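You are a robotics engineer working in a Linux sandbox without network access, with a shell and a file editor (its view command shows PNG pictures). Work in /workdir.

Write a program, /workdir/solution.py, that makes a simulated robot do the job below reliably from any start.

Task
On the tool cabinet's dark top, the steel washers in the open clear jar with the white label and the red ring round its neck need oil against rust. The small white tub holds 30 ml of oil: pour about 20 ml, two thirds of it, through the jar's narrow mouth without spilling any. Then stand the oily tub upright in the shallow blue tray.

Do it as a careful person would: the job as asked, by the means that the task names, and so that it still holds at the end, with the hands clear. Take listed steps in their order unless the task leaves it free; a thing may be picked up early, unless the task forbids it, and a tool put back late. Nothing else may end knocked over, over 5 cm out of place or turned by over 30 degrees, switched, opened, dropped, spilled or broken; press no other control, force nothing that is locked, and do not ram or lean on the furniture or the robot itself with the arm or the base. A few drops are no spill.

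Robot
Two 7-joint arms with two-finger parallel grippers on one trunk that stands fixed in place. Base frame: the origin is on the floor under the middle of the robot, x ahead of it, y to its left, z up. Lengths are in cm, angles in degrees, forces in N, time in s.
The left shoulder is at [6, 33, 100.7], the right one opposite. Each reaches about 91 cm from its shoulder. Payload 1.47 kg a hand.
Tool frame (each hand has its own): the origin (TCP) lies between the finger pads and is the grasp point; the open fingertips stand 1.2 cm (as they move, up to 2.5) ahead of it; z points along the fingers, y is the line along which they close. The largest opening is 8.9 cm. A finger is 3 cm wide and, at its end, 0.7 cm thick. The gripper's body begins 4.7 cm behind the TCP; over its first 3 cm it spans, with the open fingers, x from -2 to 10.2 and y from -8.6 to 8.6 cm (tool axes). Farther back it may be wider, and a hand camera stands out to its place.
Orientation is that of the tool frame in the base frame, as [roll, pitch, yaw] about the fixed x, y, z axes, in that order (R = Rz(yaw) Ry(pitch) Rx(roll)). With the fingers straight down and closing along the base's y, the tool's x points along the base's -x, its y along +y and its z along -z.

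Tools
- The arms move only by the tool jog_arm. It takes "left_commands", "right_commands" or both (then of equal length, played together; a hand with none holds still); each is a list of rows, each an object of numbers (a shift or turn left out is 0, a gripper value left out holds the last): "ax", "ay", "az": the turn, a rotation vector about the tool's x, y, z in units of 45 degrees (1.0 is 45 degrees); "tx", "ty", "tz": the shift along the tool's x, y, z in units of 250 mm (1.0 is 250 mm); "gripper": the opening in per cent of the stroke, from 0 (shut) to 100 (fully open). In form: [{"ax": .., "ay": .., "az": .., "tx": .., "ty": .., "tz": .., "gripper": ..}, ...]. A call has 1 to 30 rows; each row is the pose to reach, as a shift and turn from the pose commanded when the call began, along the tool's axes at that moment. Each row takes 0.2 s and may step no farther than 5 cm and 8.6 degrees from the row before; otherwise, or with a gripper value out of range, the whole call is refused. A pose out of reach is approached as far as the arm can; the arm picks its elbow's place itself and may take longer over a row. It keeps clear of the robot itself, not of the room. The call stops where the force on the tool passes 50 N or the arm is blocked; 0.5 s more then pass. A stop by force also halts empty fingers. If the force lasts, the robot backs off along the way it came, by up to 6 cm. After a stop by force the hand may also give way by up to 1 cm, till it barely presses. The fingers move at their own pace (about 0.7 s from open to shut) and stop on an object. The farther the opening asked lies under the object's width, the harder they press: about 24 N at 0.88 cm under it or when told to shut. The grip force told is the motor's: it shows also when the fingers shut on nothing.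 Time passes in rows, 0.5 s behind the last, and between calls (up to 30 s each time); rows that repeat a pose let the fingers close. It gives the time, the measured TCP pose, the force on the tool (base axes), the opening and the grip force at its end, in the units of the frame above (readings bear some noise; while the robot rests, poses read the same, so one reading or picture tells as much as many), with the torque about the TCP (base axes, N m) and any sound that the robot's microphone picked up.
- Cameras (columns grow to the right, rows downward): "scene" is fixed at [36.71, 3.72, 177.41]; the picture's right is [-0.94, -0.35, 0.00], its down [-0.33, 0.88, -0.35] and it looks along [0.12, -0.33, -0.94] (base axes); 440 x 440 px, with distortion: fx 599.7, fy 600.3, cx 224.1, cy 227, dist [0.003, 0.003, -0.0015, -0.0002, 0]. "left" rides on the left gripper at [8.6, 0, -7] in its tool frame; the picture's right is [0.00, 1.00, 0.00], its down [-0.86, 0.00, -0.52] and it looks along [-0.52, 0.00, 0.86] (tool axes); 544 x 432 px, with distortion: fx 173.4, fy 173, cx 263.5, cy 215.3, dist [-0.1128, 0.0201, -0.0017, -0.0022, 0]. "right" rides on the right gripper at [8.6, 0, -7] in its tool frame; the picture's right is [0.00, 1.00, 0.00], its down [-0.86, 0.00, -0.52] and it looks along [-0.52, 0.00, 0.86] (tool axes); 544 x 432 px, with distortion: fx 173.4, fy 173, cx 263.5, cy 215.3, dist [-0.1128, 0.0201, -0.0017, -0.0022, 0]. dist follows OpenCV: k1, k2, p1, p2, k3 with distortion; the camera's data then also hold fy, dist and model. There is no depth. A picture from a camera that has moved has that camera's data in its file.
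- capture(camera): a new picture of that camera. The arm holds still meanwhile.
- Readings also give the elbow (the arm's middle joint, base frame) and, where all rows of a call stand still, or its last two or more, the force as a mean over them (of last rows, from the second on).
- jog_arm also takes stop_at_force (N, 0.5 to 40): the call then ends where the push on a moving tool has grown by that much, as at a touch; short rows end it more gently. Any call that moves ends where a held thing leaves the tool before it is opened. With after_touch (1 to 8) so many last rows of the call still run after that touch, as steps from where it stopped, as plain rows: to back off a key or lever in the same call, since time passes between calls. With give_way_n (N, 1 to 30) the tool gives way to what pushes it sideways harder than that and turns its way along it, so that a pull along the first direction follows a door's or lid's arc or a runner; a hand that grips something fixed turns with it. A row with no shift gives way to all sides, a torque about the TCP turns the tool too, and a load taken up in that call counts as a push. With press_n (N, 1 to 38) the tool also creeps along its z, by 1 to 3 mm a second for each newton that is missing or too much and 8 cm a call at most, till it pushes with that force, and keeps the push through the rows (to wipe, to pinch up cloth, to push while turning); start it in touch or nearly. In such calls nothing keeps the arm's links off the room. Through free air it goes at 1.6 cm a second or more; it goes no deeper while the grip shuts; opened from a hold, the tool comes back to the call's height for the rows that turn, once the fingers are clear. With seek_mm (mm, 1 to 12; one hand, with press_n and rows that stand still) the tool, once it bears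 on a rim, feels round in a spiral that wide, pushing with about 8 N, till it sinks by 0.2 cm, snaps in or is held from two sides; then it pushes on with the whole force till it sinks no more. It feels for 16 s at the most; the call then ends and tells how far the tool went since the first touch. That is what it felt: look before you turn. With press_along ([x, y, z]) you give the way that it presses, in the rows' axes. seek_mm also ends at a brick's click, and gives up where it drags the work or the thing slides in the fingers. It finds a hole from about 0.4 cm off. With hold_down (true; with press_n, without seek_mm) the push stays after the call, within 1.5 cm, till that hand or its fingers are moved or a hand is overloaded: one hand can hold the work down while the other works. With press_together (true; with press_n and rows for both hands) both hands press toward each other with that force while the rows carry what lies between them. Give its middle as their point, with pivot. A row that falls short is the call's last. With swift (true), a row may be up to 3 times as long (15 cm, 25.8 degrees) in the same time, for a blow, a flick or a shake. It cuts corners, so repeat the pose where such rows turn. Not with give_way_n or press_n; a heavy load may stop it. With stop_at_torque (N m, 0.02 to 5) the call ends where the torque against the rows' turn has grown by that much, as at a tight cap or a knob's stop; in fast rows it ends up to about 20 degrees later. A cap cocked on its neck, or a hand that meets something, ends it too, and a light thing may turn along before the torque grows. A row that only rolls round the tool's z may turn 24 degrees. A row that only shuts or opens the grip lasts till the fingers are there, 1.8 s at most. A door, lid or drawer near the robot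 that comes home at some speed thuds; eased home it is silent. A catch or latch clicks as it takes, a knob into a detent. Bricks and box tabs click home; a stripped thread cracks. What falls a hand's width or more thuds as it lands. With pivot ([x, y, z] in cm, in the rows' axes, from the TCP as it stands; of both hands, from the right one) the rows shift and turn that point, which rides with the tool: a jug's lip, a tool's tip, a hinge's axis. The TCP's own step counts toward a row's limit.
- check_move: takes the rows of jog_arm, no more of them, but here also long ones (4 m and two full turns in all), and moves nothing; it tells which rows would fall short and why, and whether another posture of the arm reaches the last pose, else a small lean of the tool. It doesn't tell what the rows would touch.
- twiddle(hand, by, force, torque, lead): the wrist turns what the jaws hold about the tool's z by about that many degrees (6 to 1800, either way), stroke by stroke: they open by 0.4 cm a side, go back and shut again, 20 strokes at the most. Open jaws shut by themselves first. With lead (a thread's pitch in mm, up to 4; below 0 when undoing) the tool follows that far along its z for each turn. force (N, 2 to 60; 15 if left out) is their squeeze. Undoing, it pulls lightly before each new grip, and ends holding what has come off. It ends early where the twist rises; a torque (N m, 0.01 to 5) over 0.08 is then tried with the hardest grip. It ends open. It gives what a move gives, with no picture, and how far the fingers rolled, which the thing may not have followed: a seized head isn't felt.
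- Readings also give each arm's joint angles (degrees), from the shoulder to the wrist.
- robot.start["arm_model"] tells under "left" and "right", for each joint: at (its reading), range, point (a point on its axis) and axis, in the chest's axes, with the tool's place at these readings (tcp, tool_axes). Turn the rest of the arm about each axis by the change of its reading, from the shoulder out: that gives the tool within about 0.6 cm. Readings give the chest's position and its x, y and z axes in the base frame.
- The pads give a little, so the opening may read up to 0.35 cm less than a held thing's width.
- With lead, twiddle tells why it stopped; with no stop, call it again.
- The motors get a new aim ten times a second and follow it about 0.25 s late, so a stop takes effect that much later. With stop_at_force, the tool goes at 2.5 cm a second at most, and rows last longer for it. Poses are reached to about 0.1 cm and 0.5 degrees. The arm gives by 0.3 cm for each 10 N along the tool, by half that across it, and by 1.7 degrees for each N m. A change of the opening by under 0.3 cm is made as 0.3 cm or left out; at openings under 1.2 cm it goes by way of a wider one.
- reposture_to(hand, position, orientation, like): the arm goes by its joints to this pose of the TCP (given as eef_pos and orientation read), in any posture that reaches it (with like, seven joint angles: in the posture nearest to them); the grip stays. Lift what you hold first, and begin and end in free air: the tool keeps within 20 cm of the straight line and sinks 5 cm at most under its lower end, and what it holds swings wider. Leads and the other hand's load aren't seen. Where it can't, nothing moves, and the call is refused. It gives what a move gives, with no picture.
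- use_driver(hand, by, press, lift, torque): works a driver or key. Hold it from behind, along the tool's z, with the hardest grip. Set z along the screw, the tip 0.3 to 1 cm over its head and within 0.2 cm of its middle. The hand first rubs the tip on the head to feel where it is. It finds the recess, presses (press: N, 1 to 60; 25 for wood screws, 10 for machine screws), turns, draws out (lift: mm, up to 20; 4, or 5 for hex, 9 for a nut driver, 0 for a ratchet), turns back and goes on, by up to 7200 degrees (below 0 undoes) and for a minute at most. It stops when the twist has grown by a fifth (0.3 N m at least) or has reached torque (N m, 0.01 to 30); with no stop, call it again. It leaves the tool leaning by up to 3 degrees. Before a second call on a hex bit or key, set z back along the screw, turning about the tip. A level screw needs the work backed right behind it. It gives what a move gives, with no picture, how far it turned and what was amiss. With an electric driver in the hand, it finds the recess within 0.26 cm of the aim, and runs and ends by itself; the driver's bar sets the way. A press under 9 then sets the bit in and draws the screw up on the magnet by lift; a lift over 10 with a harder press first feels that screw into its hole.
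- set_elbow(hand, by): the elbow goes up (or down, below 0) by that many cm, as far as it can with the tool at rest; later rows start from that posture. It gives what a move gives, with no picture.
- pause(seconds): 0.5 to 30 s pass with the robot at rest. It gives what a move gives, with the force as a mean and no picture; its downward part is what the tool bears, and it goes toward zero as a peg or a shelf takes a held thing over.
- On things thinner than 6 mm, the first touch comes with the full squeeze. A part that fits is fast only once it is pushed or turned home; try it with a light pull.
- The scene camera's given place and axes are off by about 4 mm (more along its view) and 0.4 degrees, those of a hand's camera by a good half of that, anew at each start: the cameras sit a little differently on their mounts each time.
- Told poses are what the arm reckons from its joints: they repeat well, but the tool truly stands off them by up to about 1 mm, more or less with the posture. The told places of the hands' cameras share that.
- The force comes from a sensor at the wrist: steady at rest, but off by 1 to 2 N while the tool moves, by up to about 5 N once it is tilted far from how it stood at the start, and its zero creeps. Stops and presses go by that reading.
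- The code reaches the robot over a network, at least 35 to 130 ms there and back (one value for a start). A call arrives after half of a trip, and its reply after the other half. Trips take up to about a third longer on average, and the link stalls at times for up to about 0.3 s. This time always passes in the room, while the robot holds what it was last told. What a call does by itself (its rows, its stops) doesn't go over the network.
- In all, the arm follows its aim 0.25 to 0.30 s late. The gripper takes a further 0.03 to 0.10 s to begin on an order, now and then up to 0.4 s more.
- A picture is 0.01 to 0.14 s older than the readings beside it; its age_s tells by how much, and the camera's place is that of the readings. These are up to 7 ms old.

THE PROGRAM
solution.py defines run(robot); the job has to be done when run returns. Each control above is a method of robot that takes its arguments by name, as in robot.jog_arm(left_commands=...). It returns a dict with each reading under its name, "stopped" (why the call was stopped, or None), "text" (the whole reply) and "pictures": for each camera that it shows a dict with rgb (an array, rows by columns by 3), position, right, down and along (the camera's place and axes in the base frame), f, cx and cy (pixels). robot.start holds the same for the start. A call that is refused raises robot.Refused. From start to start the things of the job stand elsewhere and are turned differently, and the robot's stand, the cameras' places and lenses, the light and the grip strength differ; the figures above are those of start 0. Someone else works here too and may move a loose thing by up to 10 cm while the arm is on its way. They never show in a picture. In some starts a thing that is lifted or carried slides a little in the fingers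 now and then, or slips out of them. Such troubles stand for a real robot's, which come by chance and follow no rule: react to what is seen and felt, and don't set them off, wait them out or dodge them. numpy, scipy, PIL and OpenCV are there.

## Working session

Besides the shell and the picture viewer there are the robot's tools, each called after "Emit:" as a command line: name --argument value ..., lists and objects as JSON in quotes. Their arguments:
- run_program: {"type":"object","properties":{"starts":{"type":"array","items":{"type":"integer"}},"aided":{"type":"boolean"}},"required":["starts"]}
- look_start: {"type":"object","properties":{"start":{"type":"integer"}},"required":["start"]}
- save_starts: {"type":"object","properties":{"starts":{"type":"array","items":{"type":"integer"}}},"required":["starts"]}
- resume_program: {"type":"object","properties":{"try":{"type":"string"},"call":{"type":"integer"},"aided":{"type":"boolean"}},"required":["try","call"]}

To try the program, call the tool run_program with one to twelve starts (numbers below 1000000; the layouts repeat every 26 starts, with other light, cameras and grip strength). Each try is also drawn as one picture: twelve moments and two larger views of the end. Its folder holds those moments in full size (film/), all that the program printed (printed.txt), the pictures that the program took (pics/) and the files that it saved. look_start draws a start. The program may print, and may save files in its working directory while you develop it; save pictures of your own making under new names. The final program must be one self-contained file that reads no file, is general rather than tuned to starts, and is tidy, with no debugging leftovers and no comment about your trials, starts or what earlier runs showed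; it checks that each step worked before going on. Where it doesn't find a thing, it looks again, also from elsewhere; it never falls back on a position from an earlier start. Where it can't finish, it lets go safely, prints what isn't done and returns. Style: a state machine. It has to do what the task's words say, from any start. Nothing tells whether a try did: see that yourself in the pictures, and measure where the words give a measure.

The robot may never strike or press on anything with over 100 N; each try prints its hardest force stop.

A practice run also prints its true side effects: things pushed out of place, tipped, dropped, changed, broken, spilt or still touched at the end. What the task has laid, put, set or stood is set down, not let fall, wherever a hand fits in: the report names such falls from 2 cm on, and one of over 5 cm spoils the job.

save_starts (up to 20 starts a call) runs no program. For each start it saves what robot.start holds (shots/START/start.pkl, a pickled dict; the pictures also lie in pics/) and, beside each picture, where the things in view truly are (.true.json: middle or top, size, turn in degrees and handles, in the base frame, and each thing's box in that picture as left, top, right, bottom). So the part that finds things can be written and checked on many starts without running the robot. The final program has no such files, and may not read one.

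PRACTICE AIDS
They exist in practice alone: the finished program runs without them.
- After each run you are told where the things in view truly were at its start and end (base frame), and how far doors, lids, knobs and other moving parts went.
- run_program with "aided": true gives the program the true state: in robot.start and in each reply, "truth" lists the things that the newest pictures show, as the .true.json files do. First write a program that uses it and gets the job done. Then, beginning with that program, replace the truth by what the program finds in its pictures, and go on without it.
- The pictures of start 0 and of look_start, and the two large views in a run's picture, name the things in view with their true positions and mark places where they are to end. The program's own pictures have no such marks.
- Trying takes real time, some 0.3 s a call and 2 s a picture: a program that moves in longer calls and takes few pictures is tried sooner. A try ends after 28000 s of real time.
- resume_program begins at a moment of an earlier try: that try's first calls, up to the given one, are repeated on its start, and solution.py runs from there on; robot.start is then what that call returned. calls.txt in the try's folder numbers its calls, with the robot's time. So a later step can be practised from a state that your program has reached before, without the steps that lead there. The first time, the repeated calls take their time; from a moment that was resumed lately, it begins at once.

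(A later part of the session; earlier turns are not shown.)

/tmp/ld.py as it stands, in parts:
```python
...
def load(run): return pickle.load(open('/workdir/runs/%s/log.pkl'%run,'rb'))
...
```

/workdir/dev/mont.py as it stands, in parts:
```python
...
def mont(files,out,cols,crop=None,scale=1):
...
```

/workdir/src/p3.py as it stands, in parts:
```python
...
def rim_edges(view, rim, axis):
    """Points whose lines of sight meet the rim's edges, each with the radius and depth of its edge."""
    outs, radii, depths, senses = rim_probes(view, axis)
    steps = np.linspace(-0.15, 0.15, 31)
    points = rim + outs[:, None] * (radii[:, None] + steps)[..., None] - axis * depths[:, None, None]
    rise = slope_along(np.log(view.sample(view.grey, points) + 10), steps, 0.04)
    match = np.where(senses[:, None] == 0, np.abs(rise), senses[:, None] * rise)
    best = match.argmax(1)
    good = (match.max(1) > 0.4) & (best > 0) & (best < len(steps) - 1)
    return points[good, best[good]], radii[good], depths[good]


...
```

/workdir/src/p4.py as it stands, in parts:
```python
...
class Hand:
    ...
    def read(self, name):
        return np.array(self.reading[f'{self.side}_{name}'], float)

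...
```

```bash
cd /workdir; cat src/p4.py; cat src/dev_tail.py src/dev_cal.py
```

```text
# ---------------------------------------------------------------- moving

class Trouble(Exception):
    """A step that cannot be made to work."""


class Hand:
    """Moves one hand through poses in the base frame and keeps its latest readings."""

    def __init__(self, robot, side):
        self.robot, self.side, self.reading = robot, side, robot.start

    def read(self, name):
        return np.array(self.reading[f'{self.side}_{name}'], float)

    @property
    def pose(self):
        return self.read('eef_pos'), Rotation.from_euler('xyz', self.read('orientation'), degrees=True).as_matrix()

    def jog(self, rows, **options):
        self.reading = self.robot.jog_arm(**{f'{self.side}_commands': rows}, **options)
        return not self.reading['stopped']

    def play(self, poses, **options):
        """One row for each pose; false if the arm was stopped."""
        for first in range(0, len(poses), 30):
            place, axes = self.pose
            rows = [np.r_[axes.T @ (p - place) / 25, Rotation.from_matrix(axes.T @ a).as_rotvec(degrees=True) / 45]
                    for p, a in poses[first:first + 30]]
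            if not self.jog([dict(zip(('tx', 'ty', 'tz', 'ax', 'ay', 'az'), row.tolist())) for row in rows], **options):
                return False
        return True

    def move(self, pose, pace=1.8, swing=3.5, **options):
        """Go straight to a pose, easing in and out; true if the hand got there."""
        start = self.pose
        angle = np.degrees(Rotation.from_matrix(start[1].T @ pose[1]).magnitude())
        count = int(max(2, np.ceil(np.linalg.norm(pose[0] - start[0]) / pace), np.ceil(angle / swing)))
        t = np.arange(1, count + 1) / count
        return self.play(between(start, pose, t * t * (3 - 2 * t)), **options) and self.is_at(pose)

    def is_at(self, pose):
        place, axes = self.pose
        return np.linalg.norm(pose[0] - place) < 0.8 and Rotation.from_matrix(axes.T @ pose[1]).magnitude() < 0.07

    def reposture(self, pose, like):
        angles = Rotation.from_matrix(pose[1]).as_euler('xyz', degrees=True)
        self.reading = self.robot.reposture_to(hand=self.side, position=pose[0].tolist(), orientation=angles.tolist(),
                                               like=list(map(float, like)))
        return not self.reading['stopped']

    def grip(self, gap):
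        self.jog([{'gripper': min(100.0, gap / 0.089)}])

    def wait(self, seconds):
        self.reading = self.robot.pause(seconds=seconds)


# ---------------------------------------------------------------- the job

READY = np.array([50.0, -25.0, 112.0]), tool_axes(0, 35)
POSTURES = np.array([[-16, -34, 24, 134, 13, 43, 1], [-37, -41, 38, 133, 32, 48, -13],
                     [-51, -50, 45, 131, 46, 56, -23], [-63, -60, 48, 130, 58, 67, -30]], float)
LOOKOUTS = [(50, -18, 112), (50, -2, 112), (50, -32, 112), (45, -10, 108), (54, -18, 116), (45, -30, 108)]
LEFT_PARK = np.array([32.0, 32.0, 120.0])
OPEN_GAP, RELEASE_GAP, SQUEEZE_GAP = 8.4, 8.1, 5.6
MOVED = 1.5                     # a thing seen farther than this from where it was calls for a new plan
WANTED, SHARE, LEEWAY = 20.0, 2 / 3, 3.0
DRY_TILT, ML_PER_DEGREE = 71.0, 1.0     # tilted by t, the tub holds back (DRY_TILT - t) * ML_PER_DEGREE
AXIS_NOISE = 0.035              # of the gauged axis, in radians


class Job:
    """A state machine: each state is a method that does one step, checks it and returns the next state."""

    MAX_VISITS = 8

    def __init__(self, robot):
        self.robot = robot
        self.hand = Hand(robot, 'right')
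        self.planner = Planner(robot.start)
        self.tub = self.jar = self.tray = self.room = None
        self.hold = None            # set while the tub is in the hand
        self.heading = 0.0          # of the hand while the tub is upright
        self.way = None             # the chosen Pour
        self.spot = None            # where in the tray the tub is to stand
        self.fill = WANTED / SHARE  # what the tub held at first
        self.tilt = None            # how far the tub is tilted to pour
        self.poured = self.placed = False

    def run(self):
        state, visits = self.make_room, {}
        try:
            while state:
                visits[state] = visits.get(state, 0) + 1
                if visits[state] > self.MAX_VISITS:
                    raise Trouble(f'the step "{state.__name__}" keeps failing')
                state = state()
        except (Trouble, self.robot.Refused) as reason:
            print(f'Giving up: {reason}.')
            self.let_go()
        self.report()

    # ---- helpers

    def view(self, camera):
        return View(self.robot.capture(camera=camera)['pictures'][camera])

    def note(self, views):
        """Take each thing's place from the first view that shows it; gives the names of those seen."""
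        finders = dict(jar=find_jar, tray=find_tray) if self.hold else dict(tub=find_tub, jar=find_jar, tray=find_tray)
        seen = set()
        for name, find in finders.items():
            place = next((p for p in map(find, views) if p is not None), None)
            if place is not None:
                setattr(self, name, place)
                seen.add(name)
        return seen

    def look(self):
        return self.note([self.view('right'), self.view('scene')])

    def go(self, pose, **options):
        if not self.hand.move(pose, **options) and not self.lost():
            raise Trouble(f'the arm did not get through ({self.hand.reading["stopped"] or "out of reach"})')

    def choose(self, ways, extra, gap, joints=None):
        joints = self.hand.read('joint angles') if joints is None else joints
        return self.planner.choose(joints, ways, extra, hand_spheres(gap), self.room, self.jar)

    def lost(self):
        """Whether the tub should be in the hand and is not."""
        return self.hold is not None and not 6.1 < self.hand.read('finger_gap') < 7.5

    def rise(self):
        """Go straight up till the hand and its load clear the jar."""
        pose = self.hand.pose
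        missing = TOP + CARRY_HEIGHT + GRIP_HEIGHT - pose[0][2]
        if missing > 0.3:
            self.go(raised(pose, missing), pace=1.0)

    def measure_hold(self, view):
        """Update where the tub sits in the hand; false if it is not there."""
        pose = self.hand.pose
        rim = None if self.lost() else find_held_rim(view, *self.hold.tub(pose))
        if rim is not None:
            self.hold = Hold(pose[1].T @ (rim - pose[0]), self.hold.axis)
        return rim is not None

    def measure_fill(self, view):
        """From the full, tilted tub: how much it holds and how far it has turned in the fingers."""
        pose = self.hand.pose
        reading = gauge(view, *self.hold.tub(pose))
        if reading:
            axis, self.fill = reading
            slip = pose[1].T @ axis - self.hold.axis
            axis = self.hold.axis + slip * (slip @ slip) / (slip @ slip + AXIS_NOISE ** 2)
            self.hold = Hold(self.hold.rim, axis / np.linalg.norm(axis))

    # ---- states

    def make_room(self):
        left = Hand(self.robot, 'left')
        if not left.move((LEFT_PARK, left.pose[1]), pace=3.0):
            raise Trouble('the left arm could not be moved aside')
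        if not self.hand.reposture(READY, POSTURES[1]):
            raise Trouble('the right arm could not be brought over the cabinet')
        return self.survey

    def survey(self):
        """Look at the top from several places, with the empty hand."""
        self.rise()
        self.tub = None
        views = [self.view('scene')]
        self.note(views)
        for count, place in enumerate(LOOKOUTS, 1):
            self.go((np.array(place, float), READY[1]), pace=3.0, swing=5.0)
            views.append(self.view('right'))
            self.note(views[-1:])
            missing = [name for name in ('tub', 'jar', 'tray') if getattr(self, name) is None]
            if count >= 3 and not missing:
                break
        if 'tub' in missing or 'jar' in missing:
            raise Trouble(f'cannot find the {" or the ".join(missing)}')
        self.room = Room(views, self.tub, self.jar)
        return self.take_posture

    def grasp_ways(self, start):
        headings, hold = np.arange(-60.0, 76.0, 5.0), Hold()
        above = [hold.upright(self.tub + CARRY_HEIGHT * UP, heading) for heading in headings]
        ways = [[start, pose, raised(pose, -CARRY_HEIGHT), pose] for pose in above]
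        return headings, ways, 0.2 * ((headings - self.planner.bearing(self.tub)) / 45) ** 2

    def take_posture(self):
        """Swing the elbow to where it leaves most room between the wall and the jar."""
        headings, ways, extra = self.grasp_ways(READY)
        count = len(POSTURES)
        best, safe = self.choose(ways * count, np.tile(extra, count), OPEN_GAP, np.repeat(POSTURES, len(ways), 0))
        if not safe:
            raise Trouble('there is no safe way to the tub')
        self.go(READY, pace=3.0, swing=5.0)
        if not self.hand.reposture(READY, POSTURES[best // len(ways)]):
            raise Trouble('the arm was stopped while changing its posture')
        return self.reach

    def reach(self):
        """Hover over the tub and see that it and the jar are still where they were."""
        headings, ways, extra = self.grasp_ways(self.hand.pose)
        best, safe = self.choose(ways, extra, OPEN_GAP)
        if not safe:
            return self.take_posture
        self.heading = headings[best]
        self.hand.grip(OPEN_GAP)
        self.go(ways[best][1], pace=2.5, swing=5.0)
        tub, jar = self.tub, self.jar
        if 'tub' not in self.look():
            return self.survey
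        return self.reach if max(apart(tub, self.tub), apart(jar, self.jar)) > MOVED else self.grasp

    def grasp(self):
        """Come down round the tub, looking once more on the way and before the fingers shut."""
        for height in (4.0, 0.0):
            tub, jar = self.tub, self.jar
            arrived = self.hand.move(Hold().upright(tub + height * UP, self.heading), pace=0.7, stop_at_force=6)
            seen = self.look() if height else self.note([self.view('right')])
            if not arrived or 'tub' not in seen or apart(tub, self.tub) > 0.8 or apart(jar, self.jar) > MOVED:
                self.rise()
                return self.reach if 'tub' in self.look() else self.survey
        self.hand.grip(SQUEEZE_GAP)
        self.hold = Hold()
        return self.recover if self.lost() else self.lift

    def lift(self):
        self.rise()
        self.hand.wait(1.0)
        if not self.measure_hold(self.view('right')):
            return self.recover
        return self.deliver if self.poured else self.carry

    def recover(self):
        """The tub is not in the hand: get clear of it and look where it stands."""
        if not self.lost():
            raise Trouble('the tub sits too badly in the fingers')
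        self.hold = None
        self.hand.grip(OPEN_GAP)
        self.rise()
        return self.reach if 'tub' in self.look() else self.survey

    def search(self, name):
        """Carry the tub from lookout to lookout till the named thing is seen."""
        self.rise()
        if name in self.look():
            return
        for x, y, z in LOOKOUTS:
            headings = np.arange(-30.0, 61.0, 15.0)
            ways = [[self.hand.pose, self.hold.upright(np.array([x, y, z - GRIP_HEIGHT]), h)] for h in headings]
            best, safe = self.choose(ways, (headings / 90) ** 2, 2 * TUB_RADIUS)
            if safe:
                self.heading = headings[best]
                self.go(ways[best][1])
                if self.lost() or name in self.look():
                    return
        raise Trouble(f'cannot find the {name}')

    def carry(self):
        """Bring the upright tub up to the jar, from the side that suits the arm best."""
        self.search('jar')
        if self.lost():
            return self.recover
        hold, jar, bearing = self.hold, self.jar, self.planner.bearing(self.jar)
        pours = [Pour(bearing + yaw + side, side, bearing + np.clip(yaw, -early, early))
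                 for side in (0, -15, 15, -30, 30) for yaw in range(-80, 81, 10) for early in (15, 40)]
        tilts = (AIM_TILT, 50.0, FULL_TILT, AIM_TILT)
        ways = [[self.hand.pose, p.standby(hold, jar), *(p.pose(hold, jar, t) for t in tilts), p.standby(hold, jar)]
                for p in pours]
        best, safe = self.choose(ways, [abs(p.side) / 50 for p in pours], 6.7)
        if not safe:
            raise Trouble('there is no safe way to pour')
        self.way, self.heading = pours[best], pours[best].heading
        self.go(ways[best][1])
        self.hand.wait(1.0)
        view = self.view('right')
        if not self.measure_hold(view):
            return self.recover
        self.note([view])
        return self.carry if apart(jar, self.jar) > MOVED else self.aim

    def aim(self):
        """Tilt the tub short of flowing and set its lip over the mouth, both seen in one picture."""
        for _ in range(4):
            self.go(self.way.pose(self.hold, self.jar, AIM_TILT), pace=0.8, swing=2.0)
            self.hand.wait(1.5)
            view, jar = self.view('right'), self.jar
            if self.lost():
                return self.recover
            if not self.measure_hold(view) or 'jar' not in self.note([view]) or apart(jar, self.jar) > MOVED:
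                break
            if self.tilt is None:
                self.measure_fill(view)
            if np.linalg.norm(self.way.pose(self.hold, self.jar, AIM_TILT)[0] - self.hand.pose[0]) < 0.3:
                return self.pour
        self.go(self.way.standby(self.hold, jar), pace=1.0, swing=2.5)
        return self.carry

    def tilt_tub(self, start, end, step):
        tilts = np.linspace(start, end, int(np.ceil(abs(end - start) / step)) + 1)[1:]
        return self.hand.play([self.way.pose(self.hold, self.jar, tilt) for tilt in tilts])

    def pour(self):
        """Tilt to where the tub holds back just what is to stay in it, tilt back, and gauge what is left."""
        keep = self.fill - (WANTED + SHARE * self.fill) / 2
        if self.tilt is None:
            self.tilt = min(FULL_TILT, DRY_TILT - keep / ML_PER_DEGREE)
        flowed = self.tilt_tub(AIM_TILT, self.tilt, 1.0)
        if flowed:
            self.hand.wait(3.0)
        if self.lost():
            return self.recover
        reached = np.degrees(np.arccos(self.hold.tub(self.hand.pose)[1][2]))
        self.tilt_tub(max(reached, AIM_TILT + 1), AIM_TILT, 2.5)
        self.hand.wait(2.0)
        view = self.view('right')
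        if not self.measure_hold(view):
            return self.recover
        reading = gauge(view, *self.hold.tub(self.hand.pose))
        print('pour: fill %.1f tilt %.1f left' % (self.fill, self.tilt), reading and round(reading[1], 1))
        if reading and reading[1] > keep + LEEWAY:
            if flowed:
                self.tilt = min(FULL_TILT, self.tilt + (reading[1] - keep - 0.5) / ML_PER_DEGREE)
            return self.aim
        if not (flowed or reading):
            return self.aim
        self.poured = True
        self.go(self.way.standby(self.hold, self.jar), pace=1.0, swing=2.5)
        return self.deliver

    def deliver(self):
        """Bring the tub over the tray, with the hand turned clear of the jar and the clutter."""
        self.search('tray')
        if not self.measure_hold(self.view('right')):
            return self.recover
        bearing, along, across = self.planner.bearing(self.tray), level(self.tray[3]), level(self.tray[3] + 90)
        options = [(a * along + c * across, bearing + yaw) for a in (0, -2, 2) for c in (0, -0.6, 0.6)
                   for yaw in range(-90, 91, 10)]
        above = [self.hold.upright(self.tray[:3] + shift + CARRY_HEIGHT * UP, heading) for shift, heading in options]
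        ways = [[self.hand.pose, pose, raised(pose, -CARRY_HEIGHT), pose] for pose in above]
        extra = [0.1 * abs(shift @ along) + 0.5 * abs(shift @ across) for shift, _ in options]
        best, safe = self.choose(ways, extra, RELEASE_GAP)
        if not safe:
            raise Trouble('there is no safe way to the tray')
        self.spot, self.heading = self.tray[:3] + options[best][0], options[best][1]
        self.go(above[best])
        return self.set_down

    def set_down(self):
        """Lower the tub till it bears on the tray's floor, after seeing that the tray is still there."""
        jar = self.jar
        for height in (CARRY_HEIGHT, TRAY_HEIGHT + 1.5):
            arrived = self.hand.move(self.hold.upright(self.spot + height * UP, self.heading), pace=0.7, stop_at_force=6)
            view = self.view('right')
            if not self.measure_hold(view):
                return self.recover
            found = find_jar(view)
            if not arrived or not tray_in_place(view, self.tray, self.hand.pose, self.hold) or (
                    found is not None and apart(jar, found) > MOVED):
                return self.deliver
        if not self.touch_down(self.spot):
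            return self.recover if self.lost() else self.deliver
        self.release()
        return self.verify

    def touch_down(self, spot):
        """True if the tub has met something at about the height of the top."""
        self.hand.move(self.hold.upright(spot + 1.0 * UP, self.heading), pace=0.4, stop_at_force=4)
        if not self.hand.reading['stopped']:
            sunk = self.hold.upright(spot - 1.0 * UP, self.heading)
            self.hand.play(between(self.hand.pose, sunk, np.arange(1, 21) / 20), stop_at_force=3)
        foot = self.hold.tub(self.hand.pose)[0][2] - TUB_HEIGHT
        return bool(self.hand.reading['stopped']) and not self.lost() and foot < TOP + 1.0

    def release(self):
        self.hand.grip(RELEASE_GAP)
        self.hold = None
        self.rise()

    def verify(self):
        """See the tub standing inside the tray, and take the hand away."""
        if 'tub' not in self.look():
            return self.survey
        offset = np.abs(turn(UP, -self.tray[3]) @ (self.tub - self.tray[:3]))[:2]
        if np.any(offset > np.array(TRAY_SIZE) / 2 - 2.5):
            return self.reach
        self.placed = True
        self.go(raised(self.hand.pose, 5.0))
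        return None

    # ---- the end

    def let_go(self):
        """Stand the tub back where it was picked up, if it is still held, and lift the hand clear."""
        try:
            if self.hold and not self.lost():
                self.hand.move(self.hold.upright(self.tub + CARRY_HEIGHT * UP, self.heading))
                self.touch_down(self.tub)
            self.release()
        except (Trouble, self.robot.Refused) as reason:
            print(f'Could not get clear: {reason}.')

    def report(self):
        if not self.poured:
            print('Not done: the oil is not poured into the jar.')
        if not self.placed:
            print('Not done: the tub is not standing in the tray.')


def run(robot):
    Job(robot).run()

# ---- dev
import pickle
np.set_printoptions(precision=2, suppress=True, linewidth=200)
class Dev(Job):
    def __init__(self, robot):
        super().__init__(robot); self.log = []; self.tag = ''; self.trace = []
    def view(self, camera):
        import inspect
        r = self.robot.capture(camera=camera)
        names = [f.function for f in inspect.stack()[1:5] if f.function not in ('look', 'note', 'run', '<module>')]
        self.log.append(dict(cam=camera, pic=r['pictures'][camera], truth=r.get('truth'), ra={k: v for k, v in self.hand.reading.items() if k not in ('pictures', 'arm_model', 'truth')}, tag=self.tag or names[0],
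                             hold=self.hold and (self.hold.rim, self.hold.axis), way=self.way and vars(self.way), tub=self.tub, jar=self.jar, tray=self.tray))
        if not self.trace or self.trace[-1] != names[0]: self.trace.append(names[0])
        return View(r['pictures'][camera])
    def choose(self, ways, extra, gap, joints=None):
        out = super().choose(ways, extra, gap, joints)
        self.log.append(dict(cam=None, tag='plan', report=self.planner.report, q=self.hand.read('joint angles')))
        return out
    def go(self, pose, **o):
        super().go(pose, **o)
        self.log.append(dict(cam=None, tag='go', q=self.hand.read('joint angles'), text=self.hand.reading['text'], t=self.hand.reading['time_s']))
    def run(self):
        try: super().run()
        finally:
            pickle.dump(self.log, open('log.pkl', 'wb')); print(' '.join(self.trace))
def run(robot):
    Dev(robot).run()

class Cal(Dev):
    def shot(self, tag):
        self.tag = tag; v = self.view('right'); self.tag = ''; return v
    def tiltto(self, jar, a, b, rate=1.):
        n = int(abs(b-a)/rate)+1
        self.hand.play([self.way.pose(self.hold, jar, t) for t in np.linspace(a, b, n)[1:]])
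    def lift(self):
        nxt = super().lift()
        return nxt if INTO_JAR else self.deliver
    def pour(self):
        tilt = TILTS[int(self.robot.start['right_joint angles'][0]*10) % len(TILTS)]; print('tilt', tilt)
        self.tiltto(self.jar, AIM_TILT, tilt); self.hand.wait(3.0); self.shot('held')
        self.tiltto(self.jar, tilt, AIM_TILT, 2.5); self.hand.wait(2.0); v = self.shot('back'); self.measure_hold(v); g = gauge(v, *self.hold.tub(self.hand.pose)); print('fill %.1f' % self.fill, 'left', g and round(g[1], 1), 'axis', self.hold.axis)
        self.go(self.way.standby(self.hold, self.jar), pace=1.0, swing=2.5); self.hand.wait(2.0); self.shot('up')
        return self.deliver
    def deliver(self):
        G = [np.array([x, y, TOP]) for x in np.arange(self.room.front+6, 70, 2) for y in np.arange(self.room.wall+16, 5, 2)]
        spot = min(G, key=lambda g: apart(g, [52, -22])+10*max(0, 12-apart(g, self.jar))+10*max(0, 13-apart(g, self.tray)))
        hold, b = self.hold, self.planner.bearing(spot)
        pours = [Pour(b+yaw, 0, b+np.clip(yaw, -e, e)) for yaw in range(-90, 91, 10) for e in (15, 40)]
        ways = [[self.hand.pose, p.standby(hold, spot), *(p.pose(hold, spot, t) for t in (33, 60, 86))] for p in pours]
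        best, safe = self.choose(ways, np.zeros(len(ways)), 6.7); self.way = pours[best]
        self.go(ways[best][1]); self.hand.wait(2.0); self.measure_hold(self.shot('c0'))
        self.go(self.way.pose(self.hold, spot, 33), pace=.8, swing=2); self.hand.wait(2.0); self.shot('c33')
        self.tiltto(spot, 33, 86, 2); self.hand.wait(4.0)
        self.poured = self.placed = True
def run(robot):
    Cal(robot).run()
```

```bash
cd /workdir; cat /tmp/ld.py /tmp/mk.py /tmp/c1.py /tmp/c2.py; ls /tmp/*.pkl; ls runs | sed 's/_start.*//' | uniq -c; cat dev/mont.py
```

```text
import pickle,sys,numpy as np
sys.path.insert(0,'/workdir'); sys.path.insert(0,'/workdir/dev')
np.set_printoptions(precision=2,suppress=True,linewidth=200)
src=''.join(open('/workdir/src/p%d.py'%i).read() for i in range(5))
exec(src)
def load(run): return pickle.load(open('/workdir/runs/%s/log.pkl'%run,'rb'))
def pose_of(ra): return np.array(ra['right_eef_pos'],float), Rotation.from_euler('xyz',ra['right_orientation'],degrees=True).as_matrix()
exec(open('/tmp/ld.py').read())
import glob,os
LEFT={1:12,2:13,4:11,5:22,6:12,7:14,8:8,11:11,13:19,15:12,17:13,18:17}
D=[]
for r in sorted(glob.glob('/workdir/runs/019_*')+glob.glob('/workdir/runs/0[2-9]*_*')):
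    r=os.path.basename(r); seen=set(); poured=False
    if not os.path.exists('/workdir/runs/%s/log.pkl'%r): continue
    for e in load(r):
        if e['tag'] in('pour','held'): poured=True
        if e['cam']=='right' and e['hold'] and e['truth'] and e['tag'] not in ('search','held','e0','e33','c25'):
            t=[x for x in e['truth'] if x['name']=='tub']
            if not t: continue
            if r=='021_start15' and e['tag'] in seen: continue
            seen.add(e['tag']); t=t[0]
            V=29.3 if not poured or r=='022_start23' else LEFT[int(r[9:])] if r[:3]=='021' else np.nan
            D.append(dict(run=r,tag=e['tag'],pic=e['pic'],pose=pose_of(e['ra']),centre=np.array(t['centre']),tilt=t['tilt'],V=V,gap=e['ra']['right_finger_gap'],hold=e['hold']))
pickle.dump(D,open('/tmp/hd.pkl','wb')); print(len(D))
exec(open('/tmp/ld.py').read())
from multiprocessing import Pool
import time
D=pickle.load(open('/tmp/hd.pkl','rb'))
def f(k):
    d=D[k]; v=View(d['pic']); t=time.time(); o=sight_tub(v,*Hold().tub(d['pose'])); return o,time.time()-t
O=Pool(8).map(f,range(len(D))); print('time',np.mean([o[1] for o in O]))
O=[o[0] for o in O]; pickle.dump(O,open('/tmp/ho.pkl','wb'))
rows=[]
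for d,o in zip(D,O):
    F=d['pose'][1]@Hold().frame(0); d['err']=F.T@(o[0]-2.25*o[1]-d['centre']); d['dt']=np.degrees(np.arccos(o[1][2]))-d['tilt']
for d,o in zip(D,O):
    med=np.median([e['err'] for e in D if e['run']==d['run']],0); d['rel']=d['err']-med
    if abs(d['rel']).max()>.25 or abs(d['dt'])>5 or (d['tilt']>20 and (abs(o[2]-d['V'])>2.2 or o[5]<.6)): print(d['run'],d['tag'],'rel',d['rel'],'tilt %d %+.1f V %.1f/%.1f score %.2f n %d fr %.2f'%(d['tilt'],d['dt'],o[2],d['V'],o[3],o[4],o[5]))
for name,sel in (('up full',lambda d:d['tilt']<20 and d['V']>29),('up low',lambda d:d['tilt']<20 and not d['V']>29),('tilt full',lambda d:d['tilt']>20 and d['V']>29),('tilt low',lambda d:d['tilt']>20 and not d['V']>29)):
    I=[k for k,d in enumerate(D) if sel(d)]; g=lambda f:np.array([f(D[k],O[k]) for k in I],float)
    print(name,len(I),'err',g(lambda d,o:d['err']).mean(0),'rel',g(lambda d,o:d['rel']).std(0),'dt %.1f %.1f'%(g(lambda d,o:d['dt']).mean(),g(lambda d,o:d['dt']).std()),'dV %.1f %.1f'%(np.nanmean(g(lambda d,o:o[2]-d['V'])),np.nanstd(g(lambda d,o:o[2]-d['V']))),'min',g(lambda d,o:o[3:6]).min(0),'med',np.median(g(lambda d,o:o[3:6]),0))
exec(open('/tmp/ld.py').read())
from scipy.sparse import lil_matrix
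D=pickle.load(open('/tmp/hd.pkl','rb')); O=pickle.load(open('/tmp/ho.pkl','rb'))
gap0={}
C=[]
for d,o in zip(D,O):
    gap0.setdefault(d['run'],d['gap']); rim,ax=Hold().tub(d['pose'])
    if d['run'][4:] in('start4','start5','start9','start17','start23','start7','start11') or abs(d['gap']-gap0[d['run']])>.015 or abs(d['tilt']-np.degrees(np.arccos(min(1,ax[2]))))>1.2: continue
    if d['tag'] in('set_down','deliver','c0','carry') or o[5]<.6: continue
    v=View(d['pic']); E=rim_edges(v,o[0],ax); cls=np.searchsorted([3.05,3.3],E[1])
    C.append(dict(v=v,ax=ax,pts=E[0],cls=cls,shore=o[7] if d['tilt']>20 else None,x=np.r_[o[0],0,0,o[8]],true=d['centre']+2.25*ax,V=d['V'],tag=d['tag']))
print(len(C),sum(c['shore'] is not None for c in C))
Q=float(sys.argv[1])
def bowl_radius(depth): u=depth/BOWL[2]; return BOWL[0]+(BOWL[1]-BOWL[0])*u+CURV*u*(1-u)
def one(c,x,G):
    global BOWL,CURV
    BOWL=G[5:8]; CURV=G[8]*Q; a=c['ax']+x[3:5]@spokes(c['ax'],4)[:2]; a/=np.linalg.norm(a)
    r=off_rim(c['v'],(c['pts'],G[[0,2,3]][c['cls']],np.array([G[1],0,G[4]])[c['cls']]),x[:3],a)
    o=off_bowl(c['v'],c['shore'],x[:3],a,x[5]) if c['shore'] is not None else []
    return np.r_[r,o,np.repeat(x[3:5]*3,8),(x[:3]-c['true'])*.15]
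def full(z):
    z=z.copy(); z[2]=3.13
    return np.concatenate([one(c,z[9+6*k:15+6*k],z[:9]) for k,c in enumerate(C)])
G=np.array([2.95,.5,3.13,3.43,0,3.1,2.42,4.6,0]); z=np.r_[G,np.concatenate([c['x'] for c in C])]
S=lil_matrix((len(full(z)),len(z))); i=0
for k,c in enumerate(C):
    m=len(one(c,c['x'],G)); S[i:i+m,:9]=1; S[i:i+m,9+6*k:15+6*k]=1; i+=m
r=optimize.least_squares(full,z,jac_sparsity=S,loss='soft_l1',f_scale=.04,x_scale='jac',max_nfev=100); z=r.x
print(z[:9].round(3).tolist(),r.cost)
GAUGE_GAIN,GAUGE_MARGIN=1,0
A=[]
for k,c in enumerate(C):
    x=z[9+6*k:15+6*k]; one(c,x,z[:9]); a=c['ax']+x[3:5]@spokes(c['ax'],4)[:2]; a/=np.linalg.norm(a)
    if c['shore'] is not None: A.append((c['V'],oil_volume(x[:3],a,x[5]),np.degrees(np.arccos(a[2])-np.arccos(c['ax'][2]))))
A=np.array(A); f=A[:,0]>29; print('full',A[f].mean(0),A[f].std(0),'low',A[~f,1:].mean(0)); ok=np.isfinite(A[:,0]); print(np.polyfit(A[ok,1],A[ok,0],1))
print('err',np.mean([(z[9+6*k:12+6*k]-c['true'])@c['ax'] for k,c in enumerate(C)]))
/tmp/gd.pkl
/tmp/hd.pkl
/tmp/ho.pkl
      1 003
      1 004
      1 005
      1 006
      1 007
      1 008
      1 009
      1 010
      1 011
      1 012
      1 013
      1 014
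      1 015
      1 016
      1 017
     12 018
      6 019
     10 020
     12 021
      8 022
import sys
from PIL import Image
def mont(files,out,cols,crop=None,scale=1):
    ims=[Image.open(f).convert('RGB') if isinstance(f,str) else Image.fromarray(f) for f in files]
    if crop: ims=[i.crop(crop) for i in ims]
    if scale!=1: ims=[i.resize((int(i.width*scale),int(i.height*scale)),Image.BICUBIC) for i in ims]
    w=max(i.width for i in ims);h=max(i.height for i in ims)
    o=Image.new('RGB',(w*cols,h*((len(ims)+cols-1)//cols)))
    for k,i in enumerate(ims): o.paste(i,(w*(k%cols),h*(k//cols)))
    o.save(out)
```

```bash
cd /workdir; grep -n "def find_held_rim" -A 100 solution.py | sed -n 1,110p; grep -n "^RIM\|^BOWL\|^GAUGE" solution.py
```

```text
476:def find_held_rim(view, guess, axis):
477-    """The middle of the held tub's rim, or None."""
478-    rim = likeliest_rim(view, guess, axis)
479-    for _ in range(2):
480-        edges = rim_edges(view, rim, axis)
481-        if len(edges[1]) < 40:
482-            return None
483-        rim = optimize.least_squares(lambda c: off_rim(view, edges, c, axis), rim, loss='cauchy', f_scale=0.04).x
484-    return rim if np.sum(np.abs(off_rim(view, edges, rim, axis)) < 0.08) > 52 else None
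485-
486-
487-def oil_edge(view, rim, axis):
488-    """Points whose lines of sight meet the edge of the oil; None if no oil shows."""
489-    out, radii = spokes(axis, 60), np.arange(0.0, 2.9, 0.03)
490-    opening = rim + out[:, None] * radii[:, None]
491-    olive = view.sample(view.olive, opening)
492-    wall, oil = np.median(olive[:, -5:]), np.percentile(olive, 85)
493-    if oil - wall < 0.08:
494-        return None
495-    middle = np.average(opening.reshape(-1, 3), axis=0, weights=((olive > (wall + oil) / 2) * radii).ravel())
496-    radii = np.arange(0.3, 3.1, 0.02)
497-    rays = middle + out[:, None] * radii[:, None]
498-    inside = np.linalg.norm(rays - rim, axis=2) < 3.0
499-    rough = np.cumsum((view.sample(view.olive, rays) - wall - 0.35 * (oil - wall)) * inside, 1).argmax(1)
500-    colour = ndimage.gaussian_filter1d(view.sample((view.olive - wall) * (view.grey + 10), rays), 0.5, 0, mode='wrap')
501-    fall = -slope_along(colour, radii, 0.07) * inside * (np.abs(radii - radii[rough, None]) < 0.3)
502-    return middle + out * radii[fall.argmax(1), None]
503-
504-
505-def bowl_radius(depth):
506-    return BOWL_TOP + (BOWL_FLOOR - BOWL_TOP) * depth / BOWL_DEPTH
507-
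508-
509-def gauge(view, rim, axis):
510-    """Fit the tilted tub to its rim and to the level oil's edge; gives its true axis and the volume, or None."""
511-    edges, shore = rim_edges(view, rim, axis), oil_edge(view, rim, axis)
512-    if shore is None:
513-        return None
514-    sideways = spokes(axis, 4)[:2]
515-
516-    def unpack(x):
517-        leaning = axis + x[3:5] @ sideways
518-        return x[:3], leaning / np.linalg.norm(leaning), x[5]
519-
520-    def misfit(x):
521-        centre, normal, height = unpack(x)
522-        offset = view.onto_plane(shore, height * UP, UP) - centre
523-        depth = -offset @ normal
524-        off_wall = np.linalg.norm(offset + depth[:, None] * normal, axis=1) - bowl_radius(depth)
525-        off_floor = (depth - BOWL_DEPTH) / np.hypot(*normal[:2])
526-        return np.r_[off_rim(view, edges, centre, normal), np.maximum(off_wall, off_floor)]
527-
528-    x = np.r_[rim, 0.0, 0.0, rim[2] - 2.8]
529-    for loss in ('soft_l1', 'cauchy'):
530-        x = optimize.least_squares(misfit, x, loss=loss, f_scale=0.04).x
531-    if np.mean(np.abs(misfit(x)[-len(shore):]) < 0.12) < 0.6:
532-        return None
533-    centre, normal, height = unpack(x)
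534-    depth = np.linspace(0, BOWL_DEPTH, 121)[1::2]
535-    radius = bowl_radius(depth)
536-    chord = np.clip((centre[2] - depth * normal[2] - height) / np.hypot(*normal[:2]) / radius, -1, 1)
537-    areas = radius ** 2 * (np.arccos(chord) - chord * np.sqrt(1 - chord ** 2))
538-    return normal, GAUGE_GAIN * BOWL_DEPTH * areas.mean() + GAUGE_MARGIN
539-
540-
541-def tray_in_place(view, tray, pose, hold):
542-    """Whether the blue that shows round the held tub and the hand agrees with the tray's known place."""
543-    points = FINE.at(TOP + TRAY_HEIGHT - 0.5)
544-    offset = np.abs((points - tray[:3]) @ turn(UP, tray[3]))[..., :2] - np.array(TRAY_SIZE) / 2
545-    outside = offset.max(2)
546-    points, outside = points[outside < 10], outside[outside < 10]
547-    rim, axis = hold.tub(pose)
548-    in_sight = np.linalg.norm(view.onto_plane(points, rim, axis) - rim, axis=1) > TUB_RADIUS + 0.3
549-    rays = (points - view.place) / np.linalg.norm(points - view.place, axis=1, keepdims=True)
550-    for *centre, radius in hand_spheres(2 * TUB_RADIUS):
551-        toward = pose[0] + pose[1] @ centre - view.place
552-        if np.linalg.norm(toward) > radius + 2:
553-            in_sight &= (np.linalg.norm(np.cross(rays, toward), axis=1) > radius + 0.4) | (rays @ toward < 0)
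554-    blue = view.sample(view.blue, points) > 0.2
555-    cell = FINE.step ** 2
556-    stray = np.sum(blue & (outside > 1.5) & (view.sample(view.blue, points) > 0.3)) * cell
557-    bare = np.sum(~blue & in_sight & (outside < -1.0)) * cell
558-    print('tray', round(stray, 1), round(bare, 1), round(np.sum(in_sight & (outside < -1.0)) * cell, 1))
559-    return stray < 4 and bare < 8
560-
561-
562-# ---------------------------------------------------------------- moving
563-
564-class Trouble(Exception):
565-    """A step that cannot be made to work."""
566-
567-
568-class Hand:
569-    """Moves one hand through poses in the base frame and keeps its latest readings."""
570-
571-    def __init__(self, robot, side):
572-        self.robot, self.side, self.reading = robot, side, robot.start
573-
574-    def read(self, name):
575-        return np.array(self.reading[f'{self.side}_{name}'], float)
576-
434:RIM_EDGES = (3.39, -1), (3.12, 1)                   # each edge's radius, and whether it darkens or lightens outward
435:BOWL_TOP, BOWL_FLOOR, BOWL_DEPTH = 3.1, 2.42, 4.6   # the tub's inside, as the oil's edge shows it
436:GAUGE_GAIN, GAUGE_MARGIN = 1.04, 1.9                # the oil's thin margin shows no colour
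```

```bash
cd /workdir; cat > /tmp/v1.py <<'E'
exec(open('/tmp/ld.py').read())
from mont import mont
D=pickle.load(open('/tmp/hd.pkl','rb'))
sel=[d for d in D if d['run'] in('022_start1','022_start23')]
for d in sel: print(d['run'],d['tag'],d['tilt'],d['gap'])
mont([d['pic']['rgb'] for d in sel][:16],'/tmp/m.png',4,crop=(150,130,380,380),scale=1.7)
E
python /tmp/v1.py
```

```text
022_start1 lift 0 6.87
022_start1 carry 0 6.87
022_start1 aim 33 6.87
022_start1 pour 32 6.87
022_start1 deliver 1 6.87
022_start1 set_down 1 6.87
022_start1 set_down 1 6.87
022_start23 lift 9 6.64
022_start23 carry 9 6.64
022_start23 aim 24 6.64
022_start23 aim 30 6.64
022_start23 aim 30 6.64
022_start23 aim 38 6.64
022_start23 carry 5 6.64
022_start23 aim 38 6.64
022_start23 aim 37 6.6
022_start23 pour 36 6.6
022_start23 deliver 9 6.56
022_start23 set_down 9 6.56
022_start23 set_down 8 6.56
022_start23 deliver 10 6.52
022_start23 set_down 10 6.52
022_start23 set_down 10 6.52
```

View /tmp/m.png

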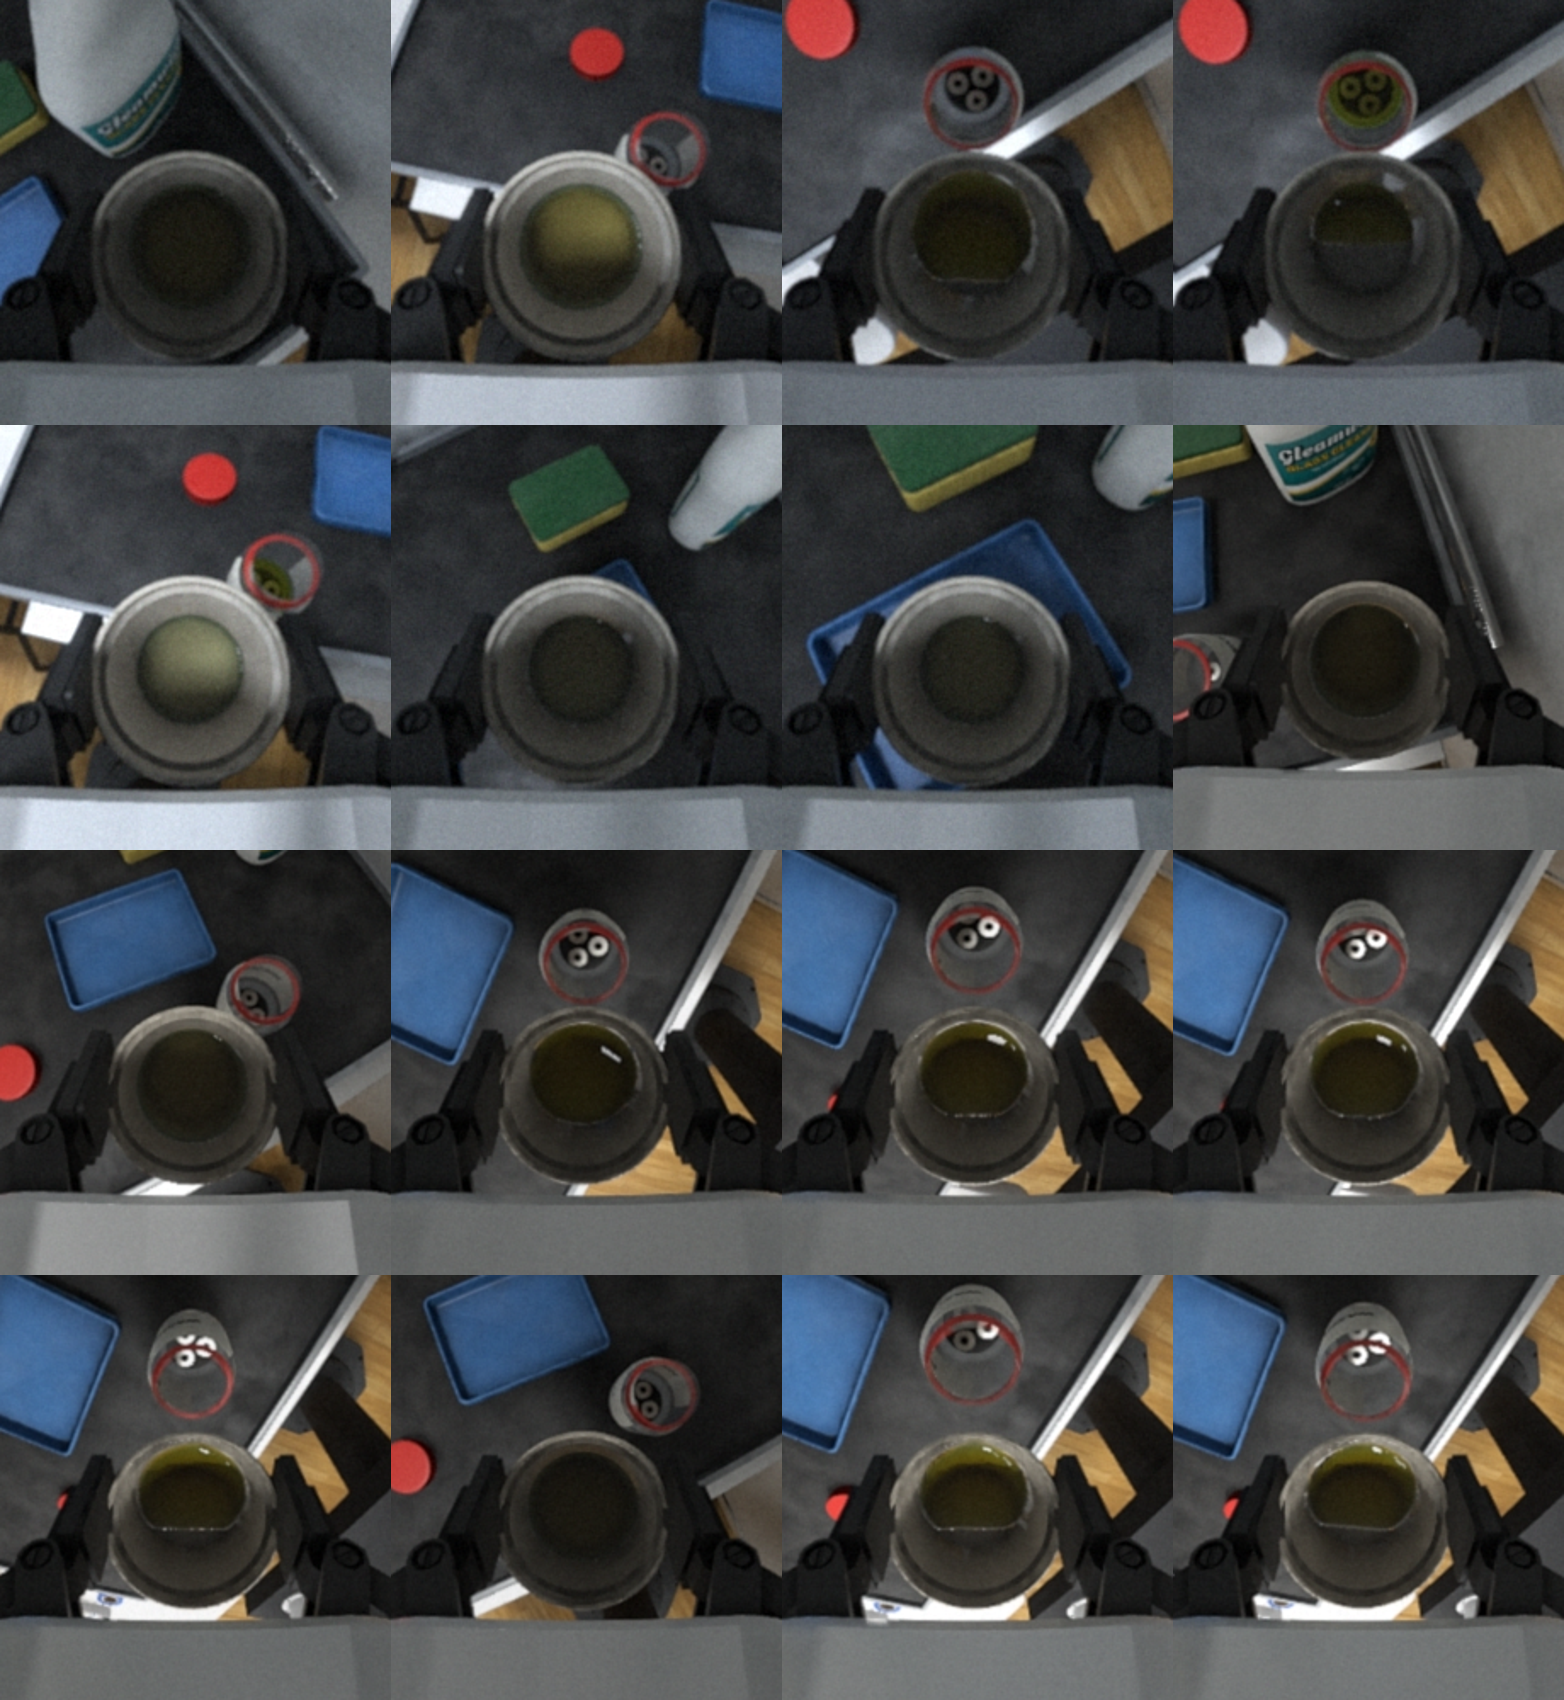

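```bash
cd /workdir; cp src/p3.py /tmp/p3_3edge.py; python - <<'E'
s=open('src/p3.py').read()
s=s.replace("""    good = (match.max(1) > 0.4) & (best > 0) & (best < len(steps) - 1)
""","""    good = (match.max(1) > 0.4) & (best > 0) & (best < len(steps) - 1) & (depths == 0)
""")
open('src/p3.py','w').write(s)
E
sed -i 's/Pool(8)/Pool(2)/' /tmp/c1.py; time OMP_NUM_THREADS=1 python /tmp/c1.py
```

```text
time 0.7722759164612869
019_start0 lift rel [-0.04  0.08  0.03] tilt 0 +7.4 V 40.4/29.3 score 0.63 n 85 fr 0.77
019_start0 carry rel [0.02 0.01 0.03] tilt 0 +5.2 V 39.4/29.3 score 0.62 n 85 fr 0.85
019_start12 carry rel [-0.11  0.04 -0.02] tilt 0 +5.2 V 38.7/29.3 score 0.64 n 92 fr 0.93
019_start20 lift rel [-0.08  0.    0.05] tilt 0 +5.2 V 39.7/29.3 score 0.61 n 96 fr 0.98
019_start22 lift rel [-0.15 -0.    0.  ] tilt 0 +5.3 V 38.4/29.3 score 0.64 n 91 fr 0.93
019_start22 carry rel [ 0.24  0.28 -2.08] tilt 1 +18.8 V 42.7/29.3 score 0.44 n 49 fr 0.37
019_start3 lift rel [ 0.04 -0.03  0.  ] tilt 0 +5.8 V 38.6/29.3 score 0.62 n 88 fr 0.90
019_start3 carry rel [0.   0.   0.01] tilt 0 +5.4 V 39.3/29.3 score 0.59 n 89 fr 0.93
020_start1 lift rel [ 0.06 -0.1  -0.01] tilt 0 +5.7 V 39.0/29.3 score 0.63 n 93 fr 0.50
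020_start1 c0 rel [-0.04 -0.1   0.1 ] tilt 0 +10.5 V 42.1/29.3 score 0.65 n 95 fr 0.70
020_start10 lift rel [-0.07  0.11  0.01] tilt 0 +6.4 V 39.7/29.3 score 0.66 n 88 fr 0.88
020_start14 lift rel [-0.02 -0.06  0.  ] tilt 0 +5.1 V 38.7/29.3 score 0.63 n 90 fr 0.93
020_start19 lift rel [0.04 0.02 0.05] tilt 0 +5.0 V 39.8/29.3 score 0.67 n 90 fr 0.93
020_start19 c0 rel [ 0.07 -0.03  0.03] tilt 0 +5.8 V 39.2/29.3 score 0.66 n 91 fr 0.97
020_start2 lift rel [0.05 0.01 0.03] tilt 0 +5.3 V 39.9/29.3 score 0.63 n 88 fr 0.85
020_start2 c0 rel [-0.06 -0.   -0.04] tilt 0 +6.1 V 39.5/29.3 score 0.66 n 85 fr 0.97
020_start27 lift rel [ 0.03 -0.05 -0.01] tilt 0 +5.0 V 38.9/29.3 score 0.67 n 88 fr 0.92
020_start27 c0 rel [-0.04 -0.13 -0.03] tilt 0 +5.4 V 38.2/29.3 score 0.65 n 88 fr 0.95
020_start45 c0 rel [-0.01 -0.   -0.01] tilt 0 +6.5 V 39.3/29.3 score 0.66 n 87 fr 0.97
020_start5 lift rel [0.   0.16 0.  ] tilt 0 +5.1 V 37.9/29.3 score 0.68 n 88 fr 0.97
021_start1 lift rel [ 0.01  0.   -0.03] tilt 0 +5.8 V 40.3/29.3 score 0.62 n 92 fr 0.50
021_start1 carry rel [ 0.   -0.1   0.01] tilt 0 +7.8 V 37.9/29.3 score 0.60 n 86 fr 0.93
021_start11 carry rel [-0.03  0.04  0.  ] tilt 1 +5.1 V 38.1/29.3 score 0.62 n 92 fr 0.98
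021_start13 lift rel [ 0.02 -0.01 -0.03] tilt 0 +5.2 V 38.8/29.3 score 0.62 n 91 fr 0.85
021_start13 carry rel [-0.01 -0.06 -0.04] tilt 0 +5.3 V 38.4/29.3 score 0.62 n 93 fr 0.90
021_start13 back rel [-0.08  0.03 -0.02] tilt 33 +7.2 V 19.4/19.0 score 0.58 n 90 fr 0.88
021_start13 up rel [-0.07 -0.02  0.  ] tilt 0 +5.1 V 26.0/19.0 score 0.63 n 95 fr 0.83
021_start13 c0 rel [ 0.01 -0.05 -0.  ] tilt 0 +5.2 V 26.2/19.0 score 0.63 n 84 fr 0.65
021_start15 lift rel [-0.17  0.07 -0.11] tilt 0 +6.2 V 37.5/29.3 score 0.62 n 86 fr 0.78
021_start15 carry rel [-0.02  0.07 -0.07] tilt 0 +6.1 V 38.1/29.3 score 0.57 n 90 fr 0.92
021_start17 aim rel [ 0.11 -0.06  0.02] tilt 33 -6.5 V 33.6/29.3 score 0.58 n 58 fr 0.87
021_start18 lift rel [-0.12  0.01 -0.01] tilt 0 +5.7 V 38.5/29.3 score 0.67 n 84 fr 0.95
021_start18 carry rel [0.   0.02 0.05] tilt 0 +6.2 V 38.5/29.3 score 0.68 n 87 fr 0.95
021_start2 carry rel [-0.06  0.    0.  ] tilt 0 +5.8 V 38.6/29.3 score 0.64 n 83 fr 1.00
021_start5 c0 rel [ 0.    0.14 -0.29] tilt 5 -3.5 V 34.0/22.0 score 0.65 n 82 fr 0.88
021_start7 lift rel [-0.09  0.    0.03] tilt 0 +5.8 V 39.3/29.3 score 0.63 n 92 fr 0.87
021_start7 c33 rel [ 0.    0.07 -0.  ] tilt 31 +5.5 V 14.3/14.0 score 0.60 n 89 fr 0.85
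021_start8 carry rel [-0.11  0.03  0.01] tilt 0 +5.6 V 38.0/29.3 score 0.66 n 90 fr 0.93
022_start1 carry rel [ 0.02 -0.09  0.04] tilt 0 +7.2 V 36.6/29.3 score 0.60 n 89 fr 0.72
022_start15 lift rel [-0.13  0.03  0.01] tilt 0 +6.5 V 37.0/29.3 score 0.62 n 93 fr 0.82
022_start15 carry rel [-0.02  0.01 -0.02] tilt 1 +5.7 V 38.5/29.3 score 0.58 n 92 fr 0.93
022_start17 set_down rel [-0.04 -0.06 -0.38] tilt 6 -3.6 V 17.6/nan score 0.58 n 61 fr 0.88
022_start17 set_down rel [-0.04 -0.13 -0.35] tilt 7 -4.3 V 18.1/nan score 0.58 n 64 fr 0.92
022_start20 carry rel [0.01 0.09 0.  ] tilt 0 +5.6 V 37.9/29.3 score 0.62 n 88 fr 0.97
022_start21 lift rel [-0.01  0.04 -0.12] tilt 0 +6.2 V 38.1/29.3 score 0.63 n 97 fr 0.98
022_start23 lift rel [ 0.02 -0.05  0.  ] tilt 9 -6.2 V 42.4/29.3 score 0.61 n 87 fr 0.67
022_start23 carry rel [0.01 0.02 0.06] tilt 9 -5.6 V 41.6/29.3 score 0.60 n 81 fr 0.85
022_start23 carry rel [-0.01 -0.05 -0.  ] tilt 5 +5.6 V 45.4/29.3 score 0.60 n 84 fr 0.53
022_start23 aim rel [-1.37  0.11 -0.47] tilt 38 +39.6 V 7.3/29.3 score 0.58 n 69 fr 0.20
022_start23 aim rel [-1.51 -0.05 -0.35] tilt 37 +43.9 V 4.9/29.3 score 0.59 n 72 fr 0.13
022_start23 pour rel [-1.47  0.04 -0.32] tilt 36 +44.3 V 2.0/29.3 score 0.59 n 71 fr 0.38
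022_start23 deliver rel [-0.08 -0.05  0.29] tilt 9 +0.5 V 33.1/29.3 score 0.56 n 75 fr 0.38
022_start23 deliver rel [0.02 0.   0.39] tilt 10 -0.2 V 32.7/29.3 score 0.57 n 71 fr 0.47
022_start23 set_down rel [-0.04 -0.01 -0.3 ] tilt 10 -8.2 V 39.9/29.3 score 0.49 n 72 fr 0.67
022_start5 lift rel [-0.    0.07 -0.02] tilt 0 +5.9 V 38.9/29.3 score 0.67 n 83 fr 0.92
022_start5 carry rel [ 0.02 -0.07  0.08] tilt 0 +5.5 V 37.3/29.3 score 0.56 n 83 fr 1.00
022_start9 lift rel [0.09 0.13 0.38] tilt 0 +2.7 V 32.8/29.3 score 0.58 n 72 fr 0.70
022_start9 set_down rel [-0.66 -0.   -1.48] tilt 20 -20.0 V 1.9/nan score 0.47 n 63 fr 0.62
022_start9 set_down rel [-0.5   0.15 -1.  ] tilt 20 -12.1 V 6.6/nan score 0.49 n 65 fr 0.53
up full 79 err [ 0.04  0.05 -0.1 ] rel [0.07 0.07 0.25] dt 4.3 3.5 dV 9.3 2.1 min [ 0.44 49.    0.37] med [ 0.63 88.    0.9 ]
up low 57 err [ 0.04 -0.03 -0.05] rel [0.04 0.07 0.09] dt 1.5 2.3 dV 5.3 3.8 min [ 0.52 61.    0.4 ] med [ 0.62 85.    0.8 ]
tilt full 57 err [ 0.02  0.01 -0.09] rel [0.34 0.07 0.12] dt 3.2 9.4 dV -1.4 5.6 min [ 0.55 58.    0.13] med [ 0.61 83.    0.92]
tilt low 37 err [ 0.06 -0.02 -0.04] rel [0.06 0.07 0.08] dt 3.2 1.3 dV 0.1 0.5 min [ 0.5  70.    0.67] med [ 0.61 84.    0.92]
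real	1m47.575s
user	2m26.687s
sys	0m2.340s
```

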